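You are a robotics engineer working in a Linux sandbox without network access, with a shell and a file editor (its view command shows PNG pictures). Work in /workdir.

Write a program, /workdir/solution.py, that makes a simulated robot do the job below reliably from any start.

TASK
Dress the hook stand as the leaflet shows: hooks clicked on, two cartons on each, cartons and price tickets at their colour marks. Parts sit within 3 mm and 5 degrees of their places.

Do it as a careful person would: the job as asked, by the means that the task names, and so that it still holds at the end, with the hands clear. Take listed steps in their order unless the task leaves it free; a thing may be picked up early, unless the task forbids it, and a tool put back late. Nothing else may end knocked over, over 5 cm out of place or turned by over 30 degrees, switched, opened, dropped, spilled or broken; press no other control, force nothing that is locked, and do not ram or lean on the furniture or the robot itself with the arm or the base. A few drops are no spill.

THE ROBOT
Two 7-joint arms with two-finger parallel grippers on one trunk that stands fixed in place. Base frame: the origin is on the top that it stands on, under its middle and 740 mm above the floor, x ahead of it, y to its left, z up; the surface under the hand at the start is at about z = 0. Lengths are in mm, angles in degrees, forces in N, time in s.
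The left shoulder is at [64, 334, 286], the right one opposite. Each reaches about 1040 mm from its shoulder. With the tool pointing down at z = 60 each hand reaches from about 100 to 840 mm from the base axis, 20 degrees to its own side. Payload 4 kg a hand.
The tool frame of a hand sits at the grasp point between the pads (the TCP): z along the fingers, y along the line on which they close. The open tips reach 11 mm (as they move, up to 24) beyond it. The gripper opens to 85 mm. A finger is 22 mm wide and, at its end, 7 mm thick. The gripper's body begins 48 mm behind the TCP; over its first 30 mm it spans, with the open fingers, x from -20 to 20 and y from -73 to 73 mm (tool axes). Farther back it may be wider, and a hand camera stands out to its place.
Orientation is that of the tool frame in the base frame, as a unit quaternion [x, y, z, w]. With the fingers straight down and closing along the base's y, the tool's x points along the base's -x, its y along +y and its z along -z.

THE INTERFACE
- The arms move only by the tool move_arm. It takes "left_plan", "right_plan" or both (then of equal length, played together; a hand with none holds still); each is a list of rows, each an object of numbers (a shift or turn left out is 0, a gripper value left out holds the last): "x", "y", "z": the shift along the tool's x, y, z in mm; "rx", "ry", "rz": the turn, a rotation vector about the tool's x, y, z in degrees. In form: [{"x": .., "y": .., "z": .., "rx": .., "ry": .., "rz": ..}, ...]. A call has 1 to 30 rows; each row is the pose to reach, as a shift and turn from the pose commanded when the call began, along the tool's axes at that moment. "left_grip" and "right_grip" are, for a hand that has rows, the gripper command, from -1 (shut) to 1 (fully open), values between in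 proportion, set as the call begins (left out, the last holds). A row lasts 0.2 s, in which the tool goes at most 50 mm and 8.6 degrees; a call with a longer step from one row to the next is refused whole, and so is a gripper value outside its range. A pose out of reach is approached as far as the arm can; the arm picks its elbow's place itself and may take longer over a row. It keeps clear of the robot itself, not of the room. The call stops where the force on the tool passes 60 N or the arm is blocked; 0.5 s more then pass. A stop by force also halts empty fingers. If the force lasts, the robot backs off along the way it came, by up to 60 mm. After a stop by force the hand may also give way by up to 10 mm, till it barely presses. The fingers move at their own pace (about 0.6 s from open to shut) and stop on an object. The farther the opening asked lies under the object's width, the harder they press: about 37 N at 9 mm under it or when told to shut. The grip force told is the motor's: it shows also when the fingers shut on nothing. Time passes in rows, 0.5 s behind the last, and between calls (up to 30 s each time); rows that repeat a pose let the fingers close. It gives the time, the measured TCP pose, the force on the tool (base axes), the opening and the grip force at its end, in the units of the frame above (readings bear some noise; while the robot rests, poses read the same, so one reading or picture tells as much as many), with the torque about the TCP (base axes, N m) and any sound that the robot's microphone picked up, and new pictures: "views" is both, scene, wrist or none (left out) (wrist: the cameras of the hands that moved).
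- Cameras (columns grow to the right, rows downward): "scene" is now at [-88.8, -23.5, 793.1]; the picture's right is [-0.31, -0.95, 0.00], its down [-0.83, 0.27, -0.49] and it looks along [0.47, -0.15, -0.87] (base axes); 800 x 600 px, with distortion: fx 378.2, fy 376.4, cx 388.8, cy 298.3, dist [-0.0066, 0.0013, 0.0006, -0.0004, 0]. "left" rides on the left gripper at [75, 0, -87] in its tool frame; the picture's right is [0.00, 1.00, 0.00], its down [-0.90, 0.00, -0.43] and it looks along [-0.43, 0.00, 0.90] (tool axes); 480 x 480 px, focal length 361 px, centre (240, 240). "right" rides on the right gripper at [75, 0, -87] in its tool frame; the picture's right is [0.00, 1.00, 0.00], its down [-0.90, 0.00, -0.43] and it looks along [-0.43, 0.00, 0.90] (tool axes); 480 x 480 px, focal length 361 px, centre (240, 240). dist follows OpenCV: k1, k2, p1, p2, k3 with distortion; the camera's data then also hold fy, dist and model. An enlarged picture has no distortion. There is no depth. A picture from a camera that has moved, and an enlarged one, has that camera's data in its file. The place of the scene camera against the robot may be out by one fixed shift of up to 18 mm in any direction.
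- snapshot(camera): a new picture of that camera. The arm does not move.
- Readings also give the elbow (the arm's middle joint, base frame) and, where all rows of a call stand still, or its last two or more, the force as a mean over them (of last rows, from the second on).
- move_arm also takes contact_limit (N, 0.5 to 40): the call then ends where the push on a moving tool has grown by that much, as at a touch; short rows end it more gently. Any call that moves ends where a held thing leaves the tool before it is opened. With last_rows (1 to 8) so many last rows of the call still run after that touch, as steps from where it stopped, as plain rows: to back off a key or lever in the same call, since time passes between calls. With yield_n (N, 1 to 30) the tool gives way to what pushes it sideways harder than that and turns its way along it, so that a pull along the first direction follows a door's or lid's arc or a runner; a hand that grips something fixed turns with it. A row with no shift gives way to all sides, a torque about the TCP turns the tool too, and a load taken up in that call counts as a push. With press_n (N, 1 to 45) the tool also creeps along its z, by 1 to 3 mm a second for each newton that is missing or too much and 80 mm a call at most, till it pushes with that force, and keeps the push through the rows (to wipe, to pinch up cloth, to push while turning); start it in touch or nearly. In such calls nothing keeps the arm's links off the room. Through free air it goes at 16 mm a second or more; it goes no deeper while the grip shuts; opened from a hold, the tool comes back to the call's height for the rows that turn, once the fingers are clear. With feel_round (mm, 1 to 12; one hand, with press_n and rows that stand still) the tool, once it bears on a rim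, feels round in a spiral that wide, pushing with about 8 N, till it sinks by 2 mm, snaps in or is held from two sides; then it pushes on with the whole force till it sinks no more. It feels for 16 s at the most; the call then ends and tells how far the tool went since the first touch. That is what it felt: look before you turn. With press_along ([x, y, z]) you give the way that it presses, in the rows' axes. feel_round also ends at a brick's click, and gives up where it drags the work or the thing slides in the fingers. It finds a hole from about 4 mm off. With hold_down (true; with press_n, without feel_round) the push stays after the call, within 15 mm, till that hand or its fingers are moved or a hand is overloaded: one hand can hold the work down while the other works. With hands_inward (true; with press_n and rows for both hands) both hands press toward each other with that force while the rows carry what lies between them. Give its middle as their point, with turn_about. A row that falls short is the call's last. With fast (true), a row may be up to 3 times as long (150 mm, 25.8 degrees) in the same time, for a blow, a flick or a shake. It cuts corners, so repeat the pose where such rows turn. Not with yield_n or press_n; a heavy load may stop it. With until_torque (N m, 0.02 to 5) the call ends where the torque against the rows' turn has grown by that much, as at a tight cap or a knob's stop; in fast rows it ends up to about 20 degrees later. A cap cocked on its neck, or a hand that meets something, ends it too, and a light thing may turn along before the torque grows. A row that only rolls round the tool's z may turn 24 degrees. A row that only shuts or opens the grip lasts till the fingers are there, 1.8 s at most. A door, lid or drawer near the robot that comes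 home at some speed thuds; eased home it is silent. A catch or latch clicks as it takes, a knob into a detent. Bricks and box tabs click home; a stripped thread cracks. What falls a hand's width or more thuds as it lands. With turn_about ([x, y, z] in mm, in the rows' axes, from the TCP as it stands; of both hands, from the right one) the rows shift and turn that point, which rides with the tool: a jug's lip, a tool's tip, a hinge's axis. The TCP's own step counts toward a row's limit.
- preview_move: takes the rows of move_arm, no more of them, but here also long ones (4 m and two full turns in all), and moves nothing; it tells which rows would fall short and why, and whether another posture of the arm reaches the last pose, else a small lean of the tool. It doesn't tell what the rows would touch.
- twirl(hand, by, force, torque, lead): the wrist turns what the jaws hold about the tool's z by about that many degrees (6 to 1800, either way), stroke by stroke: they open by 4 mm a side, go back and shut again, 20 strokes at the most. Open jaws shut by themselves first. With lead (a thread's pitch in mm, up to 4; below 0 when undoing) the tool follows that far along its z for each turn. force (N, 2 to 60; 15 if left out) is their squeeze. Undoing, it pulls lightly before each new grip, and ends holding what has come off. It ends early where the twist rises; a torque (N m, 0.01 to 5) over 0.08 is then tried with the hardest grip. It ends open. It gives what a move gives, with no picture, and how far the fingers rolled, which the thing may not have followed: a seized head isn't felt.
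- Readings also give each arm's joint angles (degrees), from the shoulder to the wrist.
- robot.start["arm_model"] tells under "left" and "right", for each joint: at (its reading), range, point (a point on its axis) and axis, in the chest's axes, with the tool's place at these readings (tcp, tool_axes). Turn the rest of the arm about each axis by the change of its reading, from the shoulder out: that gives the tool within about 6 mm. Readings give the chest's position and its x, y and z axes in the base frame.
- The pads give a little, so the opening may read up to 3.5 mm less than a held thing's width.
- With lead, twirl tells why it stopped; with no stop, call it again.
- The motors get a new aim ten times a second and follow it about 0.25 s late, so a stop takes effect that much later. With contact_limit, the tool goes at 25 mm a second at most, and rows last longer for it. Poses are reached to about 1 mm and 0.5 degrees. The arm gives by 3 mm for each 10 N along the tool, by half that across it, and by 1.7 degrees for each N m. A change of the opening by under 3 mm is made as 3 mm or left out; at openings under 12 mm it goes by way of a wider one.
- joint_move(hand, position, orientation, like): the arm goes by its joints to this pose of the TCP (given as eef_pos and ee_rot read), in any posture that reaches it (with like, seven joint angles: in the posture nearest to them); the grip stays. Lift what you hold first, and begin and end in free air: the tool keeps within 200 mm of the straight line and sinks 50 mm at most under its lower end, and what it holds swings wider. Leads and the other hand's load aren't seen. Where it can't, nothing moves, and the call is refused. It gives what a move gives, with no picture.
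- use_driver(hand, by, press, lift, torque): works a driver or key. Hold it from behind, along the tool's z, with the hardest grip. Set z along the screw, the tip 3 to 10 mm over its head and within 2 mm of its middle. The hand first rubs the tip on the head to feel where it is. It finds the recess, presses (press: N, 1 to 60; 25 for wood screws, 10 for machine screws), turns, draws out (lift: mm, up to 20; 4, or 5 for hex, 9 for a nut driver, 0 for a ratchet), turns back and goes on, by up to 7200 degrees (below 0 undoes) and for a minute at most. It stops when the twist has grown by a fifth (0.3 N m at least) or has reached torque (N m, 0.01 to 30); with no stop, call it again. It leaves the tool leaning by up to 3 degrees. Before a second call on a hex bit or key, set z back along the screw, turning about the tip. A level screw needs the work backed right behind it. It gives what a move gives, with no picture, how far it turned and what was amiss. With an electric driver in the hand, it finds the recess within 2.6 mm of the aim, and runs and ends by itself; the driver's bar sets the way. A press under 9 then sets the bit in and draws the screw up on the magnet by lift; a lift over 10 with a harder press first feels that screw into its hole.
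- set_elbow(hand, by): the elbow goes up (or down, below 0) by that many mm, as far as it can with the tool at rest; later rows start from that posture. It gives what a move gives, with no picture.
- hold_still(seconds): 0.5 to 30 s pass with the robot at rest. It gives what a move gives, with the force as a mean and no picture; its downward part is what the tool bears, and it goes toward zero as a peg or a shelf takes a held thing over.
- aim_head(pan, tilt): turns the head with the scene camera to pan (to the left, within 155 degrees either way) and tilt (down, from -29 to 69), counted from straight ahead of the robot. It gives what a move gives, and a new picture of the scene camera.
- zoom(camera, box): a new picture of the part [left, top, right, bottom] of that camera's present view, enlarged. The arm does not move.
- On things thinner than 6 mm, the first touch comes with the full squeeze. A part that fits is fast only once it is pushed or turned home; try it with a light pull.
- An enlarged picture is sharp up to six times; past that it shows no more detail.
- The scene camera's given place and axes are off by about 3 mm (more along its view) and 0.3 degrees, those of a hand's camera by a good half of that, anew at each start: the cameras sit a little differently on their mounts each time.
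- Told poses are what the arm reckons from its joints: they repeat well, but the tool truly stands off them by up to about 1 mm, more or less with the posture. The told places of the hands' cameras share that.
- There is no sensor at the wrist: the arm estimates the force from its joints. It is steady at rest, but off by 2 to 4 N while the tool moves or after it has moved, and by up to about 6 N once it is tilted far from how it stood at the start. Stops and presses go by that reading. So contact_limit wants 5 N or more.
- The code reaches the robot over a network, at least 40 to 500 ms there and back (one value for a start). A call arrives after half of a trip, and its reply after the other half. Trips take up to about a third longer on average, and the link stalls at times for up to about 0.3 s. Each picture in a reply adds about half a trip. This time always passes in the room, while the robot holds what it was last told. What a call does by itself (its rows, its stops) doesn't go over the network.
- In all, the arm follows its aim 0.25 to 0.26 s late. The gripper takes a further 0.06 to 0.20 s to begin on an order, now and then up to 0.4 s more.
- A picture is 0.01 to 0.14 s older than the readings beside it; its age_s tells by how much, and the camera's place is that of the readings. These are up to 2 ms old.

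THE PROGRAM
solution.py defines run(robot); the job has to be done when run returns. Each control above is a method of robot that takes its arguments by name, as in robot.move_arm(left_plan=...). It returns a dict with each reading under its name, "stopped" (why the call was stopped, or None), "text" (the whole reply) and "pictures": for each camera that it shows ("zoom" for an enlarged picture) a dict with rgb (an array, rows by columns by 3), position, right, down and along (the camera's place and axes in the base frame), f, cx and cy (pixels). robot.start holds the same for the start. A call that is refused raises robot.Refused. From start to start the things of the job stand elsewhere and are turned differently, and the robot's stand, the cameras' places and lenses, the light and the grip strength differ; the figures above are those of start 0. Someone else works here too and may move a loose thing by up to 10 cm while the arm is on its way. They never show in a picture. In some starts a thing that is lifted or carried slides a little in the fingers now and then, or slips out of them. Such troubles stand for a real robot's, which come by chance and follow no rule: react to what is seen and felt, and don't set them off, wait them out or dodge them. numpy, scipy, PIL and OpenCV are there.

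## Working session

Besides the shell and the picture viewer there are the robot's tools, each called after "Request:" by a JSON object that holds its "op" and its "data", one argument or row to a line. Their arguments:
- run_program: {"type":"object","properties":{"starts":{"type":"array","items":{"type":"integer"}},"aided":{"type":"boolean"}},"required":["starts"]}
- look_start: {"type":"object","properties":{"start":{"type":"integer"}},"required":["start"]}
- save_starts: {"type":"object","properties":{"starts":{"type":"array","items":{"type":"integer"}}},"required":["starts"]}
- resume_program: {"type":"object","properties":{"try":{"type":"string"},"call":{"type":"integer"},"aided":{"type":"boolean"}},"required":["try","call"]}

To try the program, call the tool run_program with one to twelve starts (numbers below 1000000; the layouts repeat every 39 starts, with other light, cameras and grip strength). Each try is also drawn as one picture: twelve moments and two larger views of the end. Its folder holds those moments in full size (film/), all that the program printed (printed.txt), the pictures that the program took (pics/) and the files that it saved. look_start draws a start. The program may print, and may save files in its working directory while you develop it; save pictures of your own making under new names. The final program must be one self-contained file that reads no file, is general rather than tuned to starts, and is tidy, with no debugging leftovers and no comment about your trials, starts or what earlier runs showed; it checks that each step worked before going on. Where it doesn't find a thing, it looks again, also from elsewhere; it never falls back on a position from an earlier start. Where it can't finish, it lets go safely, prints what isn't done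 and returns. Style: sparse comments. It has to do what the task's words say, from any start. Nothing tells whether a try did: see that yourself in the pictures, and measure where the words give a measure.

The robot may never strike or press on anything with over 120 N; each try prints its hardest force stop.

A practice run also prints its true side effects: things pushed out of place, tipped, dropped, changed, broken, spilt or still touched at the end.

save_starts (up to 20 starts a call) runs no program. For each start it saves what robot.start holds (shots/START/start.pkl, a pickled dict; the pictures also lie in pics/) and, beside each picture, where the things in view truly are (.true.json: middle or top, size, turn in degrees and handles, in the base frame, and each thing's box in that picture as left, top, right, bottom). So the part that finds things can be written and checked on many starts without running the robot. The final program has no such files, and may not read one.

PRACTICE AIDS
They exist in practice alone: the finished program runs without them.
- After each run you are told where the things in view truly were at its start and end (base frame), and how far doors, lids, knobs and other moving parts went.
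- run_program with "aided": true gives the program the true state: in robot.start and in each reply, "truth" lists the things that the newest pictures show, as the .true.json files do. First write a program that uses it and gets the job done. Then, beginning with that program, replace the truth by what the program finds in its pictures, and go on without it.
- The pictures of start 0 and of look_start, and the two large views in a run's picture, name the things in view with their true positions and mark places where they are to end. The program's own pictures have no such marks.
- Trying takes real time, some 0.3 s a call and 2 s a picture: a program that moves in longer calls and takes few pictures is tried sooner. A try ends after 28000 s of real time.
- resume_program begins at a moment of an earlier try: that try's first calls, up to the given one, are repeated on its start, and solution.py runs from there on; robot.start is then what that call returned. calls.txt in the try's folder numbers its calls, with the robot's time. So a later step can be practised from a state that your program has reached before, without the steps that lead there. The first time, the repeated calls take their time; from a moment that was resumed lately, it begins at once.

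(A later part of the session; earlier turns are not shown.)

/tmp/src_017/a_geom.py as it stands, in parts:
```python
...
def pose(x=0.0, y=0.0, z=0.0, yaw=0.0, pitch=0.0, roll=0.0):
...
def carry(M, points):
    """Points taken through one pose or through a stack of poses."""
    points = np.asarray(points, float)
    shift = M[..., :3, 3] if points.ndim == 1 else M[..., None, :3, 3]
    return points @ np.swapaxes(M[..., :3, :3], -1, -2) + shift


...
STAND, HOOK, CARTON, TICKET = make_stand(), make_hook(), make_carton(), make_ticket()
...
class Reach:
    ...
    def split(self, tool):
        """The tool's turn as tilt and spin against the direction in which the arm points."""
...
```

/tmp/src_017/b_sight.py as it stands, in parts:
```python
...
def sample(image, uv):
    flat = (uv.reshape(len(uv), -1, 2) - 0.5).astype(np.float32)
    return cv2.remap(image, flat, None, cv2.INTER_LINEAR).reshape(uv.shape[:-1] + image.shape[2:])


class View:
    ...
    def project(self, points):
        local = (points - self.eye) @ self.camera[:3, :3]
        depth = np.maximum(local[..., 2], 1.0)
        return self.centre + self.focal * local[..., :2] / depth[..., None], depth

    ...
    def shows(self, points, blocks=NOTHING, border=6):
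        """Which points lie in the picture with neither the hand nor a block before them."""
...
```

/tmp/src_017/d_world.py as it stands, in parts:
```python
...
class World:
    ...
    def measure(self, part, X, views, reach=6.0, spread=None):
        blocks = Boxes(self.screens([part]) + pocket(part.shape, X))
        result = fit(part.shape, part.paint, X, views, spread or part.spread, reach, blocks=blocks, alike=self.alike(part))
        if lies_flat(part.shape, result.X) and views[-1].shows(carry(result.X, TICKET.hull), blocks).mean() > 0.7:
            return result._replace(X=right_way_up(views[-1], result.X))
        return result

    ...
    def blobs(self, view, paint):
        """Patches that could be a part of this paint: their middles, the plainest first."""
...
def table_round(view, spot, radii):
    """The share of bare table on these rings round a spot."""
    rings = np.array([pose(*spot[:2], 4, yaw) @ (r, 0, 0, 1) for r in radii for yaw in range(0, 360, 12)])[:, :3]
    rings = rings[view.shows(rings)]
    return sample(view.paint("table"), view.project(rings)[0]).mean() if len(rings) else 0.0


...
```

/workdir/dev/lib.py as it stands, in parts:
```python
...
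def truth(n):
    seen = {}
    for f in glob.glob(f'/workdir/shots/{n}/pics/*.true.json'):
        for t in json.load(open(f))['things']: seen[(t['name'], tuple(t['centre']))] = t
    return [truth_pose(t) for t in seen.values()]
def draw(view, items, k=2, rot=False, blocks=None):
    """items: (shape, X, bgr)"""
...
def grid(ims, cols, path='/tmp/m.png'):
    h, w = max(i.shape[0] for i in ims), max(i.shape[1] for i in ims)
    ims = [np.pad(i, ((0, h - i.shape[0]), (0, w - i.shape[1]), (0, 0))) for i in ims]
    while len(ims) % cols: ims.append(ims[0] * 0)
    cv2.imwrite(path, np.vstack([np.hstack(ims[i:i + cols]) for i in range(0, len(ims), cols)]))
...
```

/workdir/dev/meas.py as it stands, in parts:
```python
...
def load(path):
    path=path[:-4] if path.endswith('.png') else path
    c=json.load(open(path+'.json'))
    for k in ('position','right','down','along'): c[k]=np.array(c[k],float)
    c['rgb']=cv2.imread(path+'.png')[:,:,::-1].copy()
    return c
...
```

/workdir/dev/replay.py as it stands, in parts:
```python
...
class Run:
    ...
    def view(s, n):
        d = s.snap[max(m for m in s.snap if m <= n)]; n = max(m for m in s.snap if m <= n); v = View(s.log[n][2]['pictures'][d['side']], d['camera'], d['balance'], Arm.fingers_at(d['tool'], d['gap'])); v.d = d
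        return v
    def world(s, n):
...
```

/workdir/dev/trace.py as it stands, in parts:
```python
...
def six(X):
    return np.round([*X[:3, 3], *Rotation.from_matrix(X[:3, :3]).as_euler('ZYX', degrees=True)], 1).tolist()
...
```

```bash
cd /workdir && grep -n -E "found|glimpsed|hunt|lost|=====" runs/017_start11/trace.txt | cut -c1-130 | awk 'NR<30 || (NR>48 && NR<110)'; python3 - <<'EOF'
import json,glob
seen={}
for f in glob.glob('shots/11/pics/*.true.json'):
    for t in json.load(open(f))['things']:
        if 'ticket' in t['name']: seen[t['name']]=t
for t in seen.values(): print({k:v for k,v in t.items() if k!='box'})
EOF
```

```text
5:[  4   20.5]   found 284 metal [253.4, 61.2, 0.3, -11.8, 4.9, -0.2] [  0.66 356.     0.69]
6:[  4   20.5]   found 176 green [183.8, 99.2, 8.1, -6.4, 0.7, -0.0] [ 0.79 76.    0.78]
7:[  4   20.5]   found 284 metal [194.8, -460.4, 0.1, -11.9, 5.0, 0.1] [  0.77 234.     0.53]
9:[  5   26.1]   found 372 red [150.3, 214.6, -0.1, 167.2, -0.2, -0.0] [ 1. 43.  1.]
10:[  5   26.1]   found 372 blue [299.8, 182.0, -0.4, 37.7, -0.6, -0.5] [ 0.97 96.    0.81]
11:[  5   26.1]   found 176 blue [78.6, 120.7, 8.0, 169.1, -0.0, -0.0] [ 0.9  50.    0.98]
12:[  5   26.1]   found 372 yellow [225.5, 319.9, -0.3, 115.7, 0.5, -0.3] [ 0.83 98.    0.86]
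13:[  5   26.1]   found 176 yellow [149.5, 106.7, 7.2, 169.4, 0.1, 0.1] [ 0.98 62.    1.  ]
14:[  5   26.1] hunt [140. 120.  20.] 8
16:[  7   34.5] hunt [-140. -120.   20.] 8
18:[ 10   47.4]   found 372 red [347.4, -530.0, -0.3, 137.7, 0.3, -0.2] [  0.91 103.     0.92]
19:[ 10   47.4]   found 372 green [360.7, -641.8, -0.2, 115.5, -0.2, -0.2] [ 0.82 78.    0.99]
20:[ 10   47.4]   found 372 blue [273.2, -590.2, -0.2, 157.2, 0.3, -0.2] [ 0.64 78.    0.91]
21:[ 10   47.4]   found 372 yellow [176.1, -584.4, -0.2, 22.7, -0.3, 0.4] [ 0.98 55.    0.99]
22:[ 10   47.4] hunt [ 160. -760.   20.] 12
24:[ 11   55.6]   found 372 green [385.4, 90.2, -0.2, 97.8, 0.1, -0.3] [  0.99 147.     0.95]
25:[ 11   55.6] hunt [360. 380.  20.] 13
27:[ 12   62.8]   found 176 red [-22.7, -480.3, 8.1, 55.3, 0.2, 0.2] [ 0.75 56.    0.37]
28:[ 12   62.8]   found 284 metal [35.7, -466.5, 0.4, 32.4, 5.1, 0.0] [  0.87 287.     0.66]
29:[ 12   62.8] hunt [  40. -440.   20.] 15
31:[ 13   67.9]   found 284 metal [341.5, -458.6, 1.6, 2.9, 5.4, 0.1] [  0.73 449.     0.61]
32:[ 13   67.9] hunt [ 400. -520.   20.] 16
33:[ 13   67.9] ===== hook at the red mark
49:[ 28   94.2] ===== hook at the green mark
65:[ 42  120.0] ===== hook at the blue mark
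82:[ 57  148.7] ===== hook at the yellow mark
105:[ 85  204.0] ===== back red carton
121:[ 96  228.1] ===== back green carton
137:[108  254.9] ===== back blue carton
341:[227  528.5] hunt [  40. -480.   20.] 15
343:[230  539.6] hunt [   0. -320.   20.] 15
346:[236  555.5] hunt [  80. -640.   20.] 15
348:[237  560.0] hunt [-240. -440.   20.] 15
350:[238  566.0] hunt [ 160. -360.   20.] 15
352:[239  567.8] ===== red ticket
354:[240  573.0] hunt [  40. -480.   20.] 15
356:[242  579.8] hunt [  20. -340.   20.] 15
358:[243  584.0] hunt [  60. -700.   20.] 15
361:[247  596.3] hunt [ 100. -280.   20.] 15
363:[250  608.2] hunt [-200. -820.   20.] 15
365:[252  617.1]   glimpsed 176 red [114.2, 112.8, 8.1, 168.8, -0.1, -0.1] [ 0.84 58.    0.81]
366:[252  617.1] hunt [80. 60. 20.] 15
368:[253  618.9] ===== red ticket
370:[255  627.4] hunt [120. 120.  20.] 15
372:[257  638.3] hunt [  40. -480.   20.] 15
374:[259  646.7] hunt [   0. -340.   20.] 15
376:[260  649.7] hunt [  80. -680.   20.] 15
378:[262  655.8] hunt [ 120. -280.   20.] 15
381:[269  681.9] hunt [-240. -520.   20.] 15
383:[270  684.0] ===== red ticket
385:[271  688.9] hunt [  20. -480.   20.] 15
387:[273  694.9] hunt [  40. -360.   20.] 15
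389:[274  698.4] hunt [  40. -700.   20.] 15
392:[277  708.3] hunt [ 100. -260.   20.] 15
394:[279  712.6] hunt [100. 100.  20.] 15
396:[280  714.4] ===== red ticket
398:[283  725.6] hunt [  20. -480.   20.] 15
401:[287  735.4] hunt [  20. -360.   20.] 15
403:[288  738.2] hunt [  60. -700.   20.] 15
405:[290  747.5] hunt [ 140. -300.   20.] 15
408:[296  769.0] hunt [-220. -480.   20.] 15
{'name': 'plaster ticket', 'centre': [112.0, 112.0, 27.0], 'size': [50.0, 3.0, 38.0], 'yaw': 79.0, 'tilt': 0, 'foot_top_z': [8.0, 46.0]}
{'name': 'floss ticket', 'centre': [183.0, 98.0, 27.0], 'size': [50.0, 3.0, 38.0], 'yaw': 79.0, 'tilt': 0, 'foot_top_z': [8.0, 46.0]}
{'name': 'bud ticket', 'centre': [77.0, 119.0, 27.0], 'size': [50.0, 3.0, 38.0], 'yaw': 79.0, 'tilt': 0, 'foot_top_z': [8.0, 46.0]}
{'name': 'hair tie ticket', 'centre': [148.0, 105.0, 27.0], 'size': [50.0, 3.0, 38.0], 'yaw': 79.0, 'tilt': 0, 'foot_top_z': [8.0, 46.0]}
```

```bash
cd /workdir && grep -h -B0 -A0 "  gap " runs/017_*/trace.txt | awk '{print $(NF-4), $(NF-3), $(NF-2)}' | grep -E "^(gap )?(4[6-9]|5[01])" | awk '{print}' | sort | uniq -c | head -0; for r in runs/017_*; do awk '/=====/{j=$0} /  gap /{ if (j ~ /ticket/) {sub(/.*gap /,""); printf "%s/%s ", $1,$2}} END{print ""}' $r/trace.txt; done; cat /tmp/r1.py
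```

```text
49.9/27.7 49.9/27.9 49.9/27.9 49.9/27.9 49.9/27.4 
49.9/33.9 49.9/34.1 49.9/33.7 
50.0/28.7 50.0/28.6 50.0/28.8 50.0/28.7 

50.0/30.2 50.0/30.3 50.0/30.6 50.0/31.0 
49.9/26.2 49.9/25.7 49.9/26.2 49.9/25.6 
49.9/38.6 49.9/38.9 49.9/38.6 49.9/38.9 
50.8/31.7 49.9/31.2 49.9/31.3 49.9/31.9 49.9/31.5 49.9/32.1 
import sys,re; sys.path.insert(0,'/workdir/dev')
from replay import *
for run,n,jn in (('017_start6',179,'front yellow carton'),('017_start9',100,'back blue carton'),('017_start10',248,'yellow ticket')):
    r=Run(run); n=max(m for m in r.snap if m<=n); W=r.world(n); d=r.snap[n]
    job=[j for j in jobs_for(W.colours) if j.name==jn][0]
    P=Planner(W.reach,W,(W.load,)); A=d['tool']; B=P.gate(job,inv(d['in_hand']))
    balls=np.vstack([hand_balls(round(d['gap'])),load_balls(W.load.shape,d['in_hand'])])
    print(run,n,six(A),W.reach.solve(A)[0].round(),W.reach.room(A),'->',six(B),W.reach.solve(B)[0].round(),'gaps',P.gap(A,balls),P.gap(B,balls), 'low',lowest(A,balls))
    ends=np.array([A,B])
    for rise,bulge in itertools.product((0,30,70,120),(0,60,-60,130,-130)):
        way=W.reach.arc(A,B,ends[:,2,3].max()+rise,3.0,bulge)
        q,room,_=W.reach.solve(way); g=np.array([P.gap(M,balls) for M in way])
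        print('  ',rise,bulge,len(way),'room',room.min().round(1),room.argmin(),q[room.argmin()].round(),'low',lowest(way,balls).min().round(),'gap',g.min().round(),g.argmin())awk: cmd. line:1: (FILENAME=- FNR=2) fatal: attempt to access field -3
```

```bash
cd /workdir && cat > /tmp/s11.py <<'EOF'
import sys; sys.path.insert(0,'/workdir/dev')
from replay import *
r=Run('017_start11')
log=r.log
# trace numbers skip refused calls
idx=[i for i,(n,a,x) in enumerate(log) if 'refused' not in x]
X=pose(112,112,8,79-90); ims=[]
for t in (3,4,5,252,255,279):
    n=idx[t]; v=r.view(n); W=r.world(n)
    part=[p for p in W.parts if p.shape is TICKET and p.paint=='red'][0]; part.X=None
    res=W.measure(part,X,[v],3.0)
    c=v.project(carry(X,TICKET.middle))[0]
    print(t,n,c.round(),six(res.X),np.round(res[1:],2),'ring',round(table_round(v,carry(X,TICKET.middle),(12,24,34)),2),[b.round() for b in W.blobs(v,'red')], round(np.linalg.norm(v.eye-X[:3,3])))
    im=draw(v,[(TICKET,res.X,(255,255,0))],4); x,y=(c*4).astype(int); im=np.pad(im,((300,300),(300,300),(0,0)))
    if 0<c[0]<480 and 0<c[1]<480: ims.append(im[y+100:y+500,x+100:x+500])
grid(ims,3)
EOF
python3 /tmp/s11.py
```

```text
3 3 [ 25. 329.] [118.6, 111.3, 7.8, -8.5, 0.1, -0.2] [ 0.5  72.    0.67] ring 0.01 [array([351., 201.])] 628
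4 4 [-48.  33.] [112.0, 112.0, 8.0, -11.0, 0.0, 0.0] [0. 0. 0.] ring 0.0 [] 487
5 5 [221. 233.] [114.0, 112.0, 8.0, -10.9, -0.0, -0.0] [ 0.85 26.    1.  ] ring 0.0 [array([222., 235.])] 511
252 252 [200. 225.] [114.1, 112.7, 8.0, -11.1, 0.1, 0.0] [ 0.84 58.    0.81] ring 0.0 [array([199., 226.])] 499
255 255 [232. 230.] [113.9, 113.2, 8.0, -10.9, 0.0, -0.0] [ 1.   28.    0.95] ring 0.0 [array([232., 230.])] 443
279 279 [254. 239.] [114.1, 112.3, 8.0, -11.2, -0.0, 0.0] [ 1. 28.  1.] ring 0.01 [array([255., 241.])] 441
```

View /tmp/m.png

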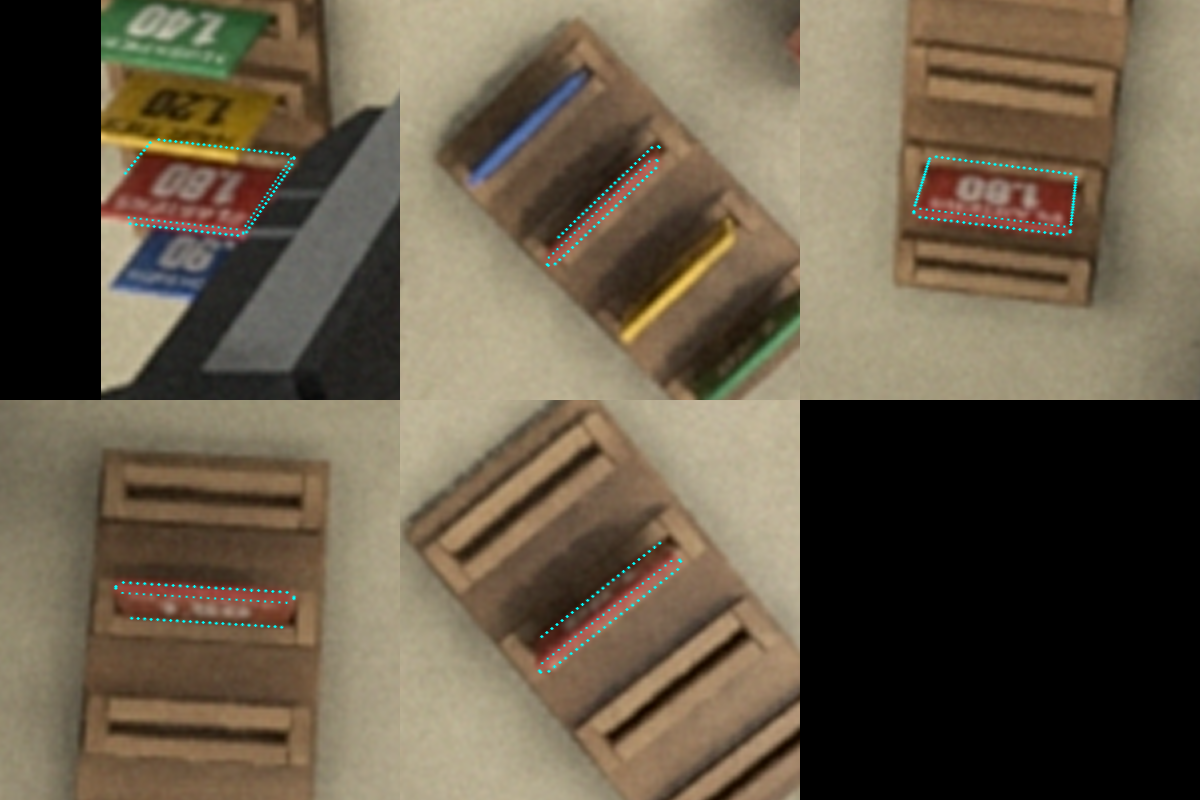

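```bash
cd /workdir && python3 - <<'EOF'
import json,glob
for n in (0,11,13):
  seen={}
  for f in glob.glob(f'shots/{n}/pics/*.true.json'):
    for t in json.load(open(f))['things']:
        if 'holder' in t['name'] or 'leaflet' in t['name']: seen[t['name']]=t
  for t in seen.values(): print({k:v for k,v in t.items() if k!='box'})
EOF
cat > /tmp/w1.py <<'EOF'
import sys; sys.path.insert(0,'/workdir/dev')
from replay import *
def woodshare(v,X):
    P=carry(X,[(x,y,0) for x in (-22,-16,-10,10,16,22) for y in range(-24,25,8)])
    P=P[v.shows(P)]
    if not len(P): return None
    uv=v.project(P)[0]; u,w,l=(sample(a,uv) for a in (v.u,v.v,v.light))
    return np.c_[u,w,l]
allp=[]
for run in sorted(os.listdir('/workdir/runs')):
    if not run.startswith(('017',)): continue
    r=Run(run); n0=int(run.split('start')[1]); T=[(c,X) for k,c,X in truth(n0) if k=='ticket']
    pts=[]
    for n in sorted(r.snap)[:14]:
        v=r.view(n)
        for c,X in T:
            if np.linalg.norm(v.eye-X[:3,3])<620:
                p=woodshare(v,X)
                if p is not None: pts.append(p)
    if not pts: continue
    p=np.vstack(pts); m=(p[:,0]>0.05)&(p[:,0]<0.45)&(p[:,1]<0.05)&(p[:,1]>-0.5)
    print(run,len(p),m.mean().round(2),np.percentile(p[m],[5,50,95],axis=0).T.round(2).tolist())
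EOF
python3 /tmp/w1.py
```

```text
017_start10 459 0.53 [[0.08, 0.19, 0.25], [-0.28, -0.13, -0.05], [-1.65, -1.03, -0.56]]
017_start11 292 0.68 [[0.12, 0.17, 0.24], [-0.28, -0.08, -0.04], [-1.17, -0.65, -0.33]]
017_start12 775 0.43 [[0.09, 0.19, 0.27], [-0.24, -0.14, -0.05], [-1.26, -0.72, -0.35]]
017_start13 310 0.7 [[0.12, 0.19, 0.25], [-0.25, -0.12, -0.07], [-1.46, -0.84, -0.44]]
017_start14 256 0.73 [[0.1, 0.19, 0.24], [-0.23, -0.13, -0.06], [-1.39, -0.75, -0.39]]
017_start15 318 0.65 [[0.14, 0.18, 0.26], [-0.25, -0.1, -0.05], [-1.29, -0.73, -0.29]]
017_start6 318 0.83 [[0.09, 0.17, 0.23], [-0.2, -0.09, -0.03], [-1.58, -0.87, -0.45]]
017_start9 369 0.73 [[0.08, 0.16, 0.21], [-0.18, -0.09, 0.04], [-1.19, -0.75, -0.38]]
```

```bash
cd /workdir && python3 /tmp/r1.py | cut -c1-210 | awk 'NR>42'; grep -n -A14 "===== yellow ticket" runs/017_start10/trace.txt | cut -c1-200 | head -60
```

```text
017_start10 248 [14.4, -127.6, 173.6, -159.7, 37.2, -179.9] [[148.  15.   0. 136.  34.  60.  27.]] 1.9970729288895939 -> [281.3, -171.0, 240.2, 0.3, 35.3, -179.7] [[ 22.  24.   0. 100. -12.  89. -17.]] gaps 50.
   0 0 35 room 2.0 0 [148.  12.   0. 134.  32.  63.  30.] low 147.0 gap -50.0 18
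   0 60 28 room 2.0 0 [148.  12.   0. 134.  32.  63.  30.] low 147.0 gap -11.0 11
   0 -60 40 room -7.1 19 [ 87. -25.  -0. 145.  14.  87.  22.] low 147.0 gap -55.0 24
   0 130 28 room 2.0 0 [148.  12.   0. 134.  32.  63.  30.] low 147.0 gap 2.0 9
   0 -130 43 room -22.8 21 [ 78. -40.  -0. 148.  14.  98.  24.] low 147.0 gap -55.0 20
   30 0 35 room 2.0 0 [148.  12.   0. 134.  32.  63.  30.] low 147.0 gap -49.0 19
   30 60 29 room 2.0 0 [148.  12.   0. 134.  32.  63.  30.] low 147.0 gap -11.0 12
   30 -60 40 room -7.1 19 [ 87. -28.  -0. 140.  14.  95.  24.] low 147.0 gap -54.0 26
   30 130 29 room 2.0 0 [148.  12.   0. 134.  32.  63.  30.] low 147.0 gap 2.0 10
   30 -130 44 room -22.8 21 [ 78. -42.  -0. 143.  14. 105.  26.] low 147.0 gap -50.0 30
   70 0 36 room 2.0 0 [148.  12.   0. 134.  32.  63.  30.] low 147.0 gap -36.0 21
   70 60 31 room 2.0 0 [148.  12.   0. 134.  32.  63.  30.] low 147.0 gap -11.0 13
   70 -60 42 room -7.1 19 [ 87. -31.  -0. 133.  14. 104.  26.] low 147.0 gap -50.0 27
   70 130 31 room 2.0 0 [148.  12.   0. 134.  32.  63.  30.] low 147.0 gap 2.0 11
   70 -130 45 room -22.8 21 [ 78. -43.  -0. 136.  15. 113.  28.] low 147.0 gap -49.0 31
   120 0 39 room 2.0 0 [148.  12.   0. 134.  32.  63.  30.] low 147.0 gap -25.0 22
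   120 60 35 room 2.0 0 [148.  12.   0. 134.  32.  63.  30.] low 147.0 gap -5.0 15
   120 -60 44 room -7.1 20 [ 87. -32.  -0. 125.  15. 114.  29.] low 147.0 gap -28.0 28
   120 130 35 room 2.0 0 [148.  12.   0. 134.  32.  63.  30.] low 147.0 gap 2.0 13
   120 -130 47 room -22.8 22 [ 78. -42.  -0. 127.  16. 122.  31.] low 147.0 gap -28.0 31
305:[197  565.8] ===== yellow ticket
306-[197  565.8] take yellow [22.8, -126.4, 7.9, -159.5, -0.1, 0.3] worth 11.9 lean [0.0, 37.5, 180.0] 72 2 None
307-[199  576.7] travel 2 [14.5, -128.1, 132.2, -159.2, 37.3, -179.4] [1.5 0.2] [  13.  -39. -110.  138.   -0.   38.   76.] sag 211
308-[203  597.9] travel 1 [14.7, -129.9, 131.2, -158.8, 37.5, -179.5] [2.2 0.4] [  15.  -42. -107.  138.   -5.   38.   82.] sag 231
309-[207  618.7] travel 1 [16.4, -126.9, 131.0, -159.4, 37.4, -179.3] [3.3 0.4] [  13.  -41. -108.  138.   -4.   38.   80.] sag 225
310-[207  618.7] TROUBLE the arm falls short
311-[208  620.9] ===== red ticket
312-[213  644.8] travel 4 [80.7, -114.3, 328.3, -162.4, -35.5, -179.8] [1.  0.2] [ 26.   8. -32. 107. -18.  94. 142.] sag 31
313-[213  644.8] hunt [   0. -140.   20.] 15
314-[214  649.2] travel 1 [-110.7, -167.1, 311.1, -168.2, 4.4, 179.7] [0.6 0.3] [ 35. -38. -56. 112. -26.  90. 106.] sag 295
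315-[216  654.0] travel 1 [-111.3, -166.2, 311.0, -168.1, 4.7, -179.9] [1.6 0.2] [ 90.  -9. -42. 112.  -2.  78.  60.] sag 48
316-[216  654.0]   found 176 red [-10.2, -139.1, 7.5, 20.7, -0.6, -0.3] [  0.75 100.     0.87]
317-[216  654.0] hunt [  20. -140.   20.] 16
318-[216  654.0] take red [-10.2, -139.1, 7.5, 20.7, -0.6, -0.3] worth 17.4 lean [0.0, 30.0, 180.0] 72 2 None
319-[217  660.5] travel 1 [-3.7, -138.8, 133.6, 20.6, 29.7, 179.5] [2.3 0.3] [ 52.  20. -24. 137. -23.  45. -37.] sag 53
--
347:[240  727.1] ===== yellow ticket
348-[240  727.1] take yellow [22.4, -126.8, 5.6, -159.7, -0.2, 0.2] worth 11.8 lean [0.0, 37.5, 180.0] 72 2 None
349-[243  739.4] travel 2 [14.4, -128.2, 133.7, -159.6, 37.3, -179.8] [1.4 0. ] [112.  31. -48. 138.  49.  68.  -1.] sag 135
350-[244  742.0]   part [22.7, -126.6, 5.2, 20.5, 0.2, -0.1] [ 0.98 56.    0.98] 0.6
351-[246  749.0]   gap 49.9 27.9 [0.6 0.2]
352-[248  752.5]   load False [-2.4, 0.7, 2.1, -0.0, 2.2, -0.3] [ 0.91 74.    0.73] 1
353-[248  752.5] trouble there is no clear way
354-[249  755.5] trouble there is no clear way
355-[250  758.3] trouble there is no clear way
356-[252  767.8] travel 1 [188.9, 59.9, 171.6, 0.6, 35.5, -179.6] [0.9 0.3] [ 73.  40.  35.  93. -43.  87. -23.] sag 95
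357-[253  770.0]   load False [-0.9, 0.1, -3.9, 1.3, 0.5, -0.1] [ 1.   78.    0.93] 1
358:[258  779.0] ===== yellow ticket
359-[258  779.0] take yellow [180.0, 60.0, 0.0, 0.1, 0.0, 0.0] worth 24.0 lean [0.0, 30.0, 180.0] 72 2 None
360-[259  780.9] travel 1 [186.8, 60.2, 132.3, 0.3, 30.0, -179.8] [0.8 0.1] [ 62.  38.  13.  97. -33.  70. -33.] sag 30
361-[259  780.9]   part [181.7, 60.1, -0.8, -1.2, 0.5, -0.1] [ 1.   88.    0.95] 2.8
362-[261  788.0]   gap 49.9 27.4 [1.7 0.3]
363-[263  791.5]   load False [-0.8, 1.0, -0.7, 0.5, 0.8, -0.0] [ 0.99 77.    0.92] 1
364-[264  794.3] travel 1 [278.5, -171.8, 243.3, -0.4, 29.2, -180.0] [0.9 0. ] [ 40.  20.  22. 104. -16.  86. -12.] sag 35
365-[264  794.3]   load True [-0.0, 0.0, 0.0, 0.0, -0.0, -0.0] [ 0.98 62.    0.94] 1
366-[264  794.3] stand [154.5, -299.3, 0.3, 0.1, 0.0, 0.0] [  0.92 331.     0.96] 0 37.0
367-[265  797.2] trouble the part has slid
368-[268  804.2] travel 1 [278.9, -171.0, 243.2, -0.4, 29.2, -179.9] [0.5 0. ] [ 40.  20.  22. 104. -16.  86. -12.] sag 36
369-[268  804.2]   load False [0.0, -0.2, -3.9, 0.5, -0.2, -0.4] [ 0.98 62.    0.93] 1
370-[268  804.2] stand [154.6, -299.1, 0.3, 0.1, 0.0, 0.0] [  0.93 331.     0.96] 0 37.0
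371-[269  807.1] stand [155.0, -299.4, -0.1, 0.1, -0.0, -0.0] [  0.97 246.     0.96] 0 11.0
372-[269  807.1]   line up [-0.3, -0.1, 0.5, -0.0, -0.2, -0.0] 0.6
```

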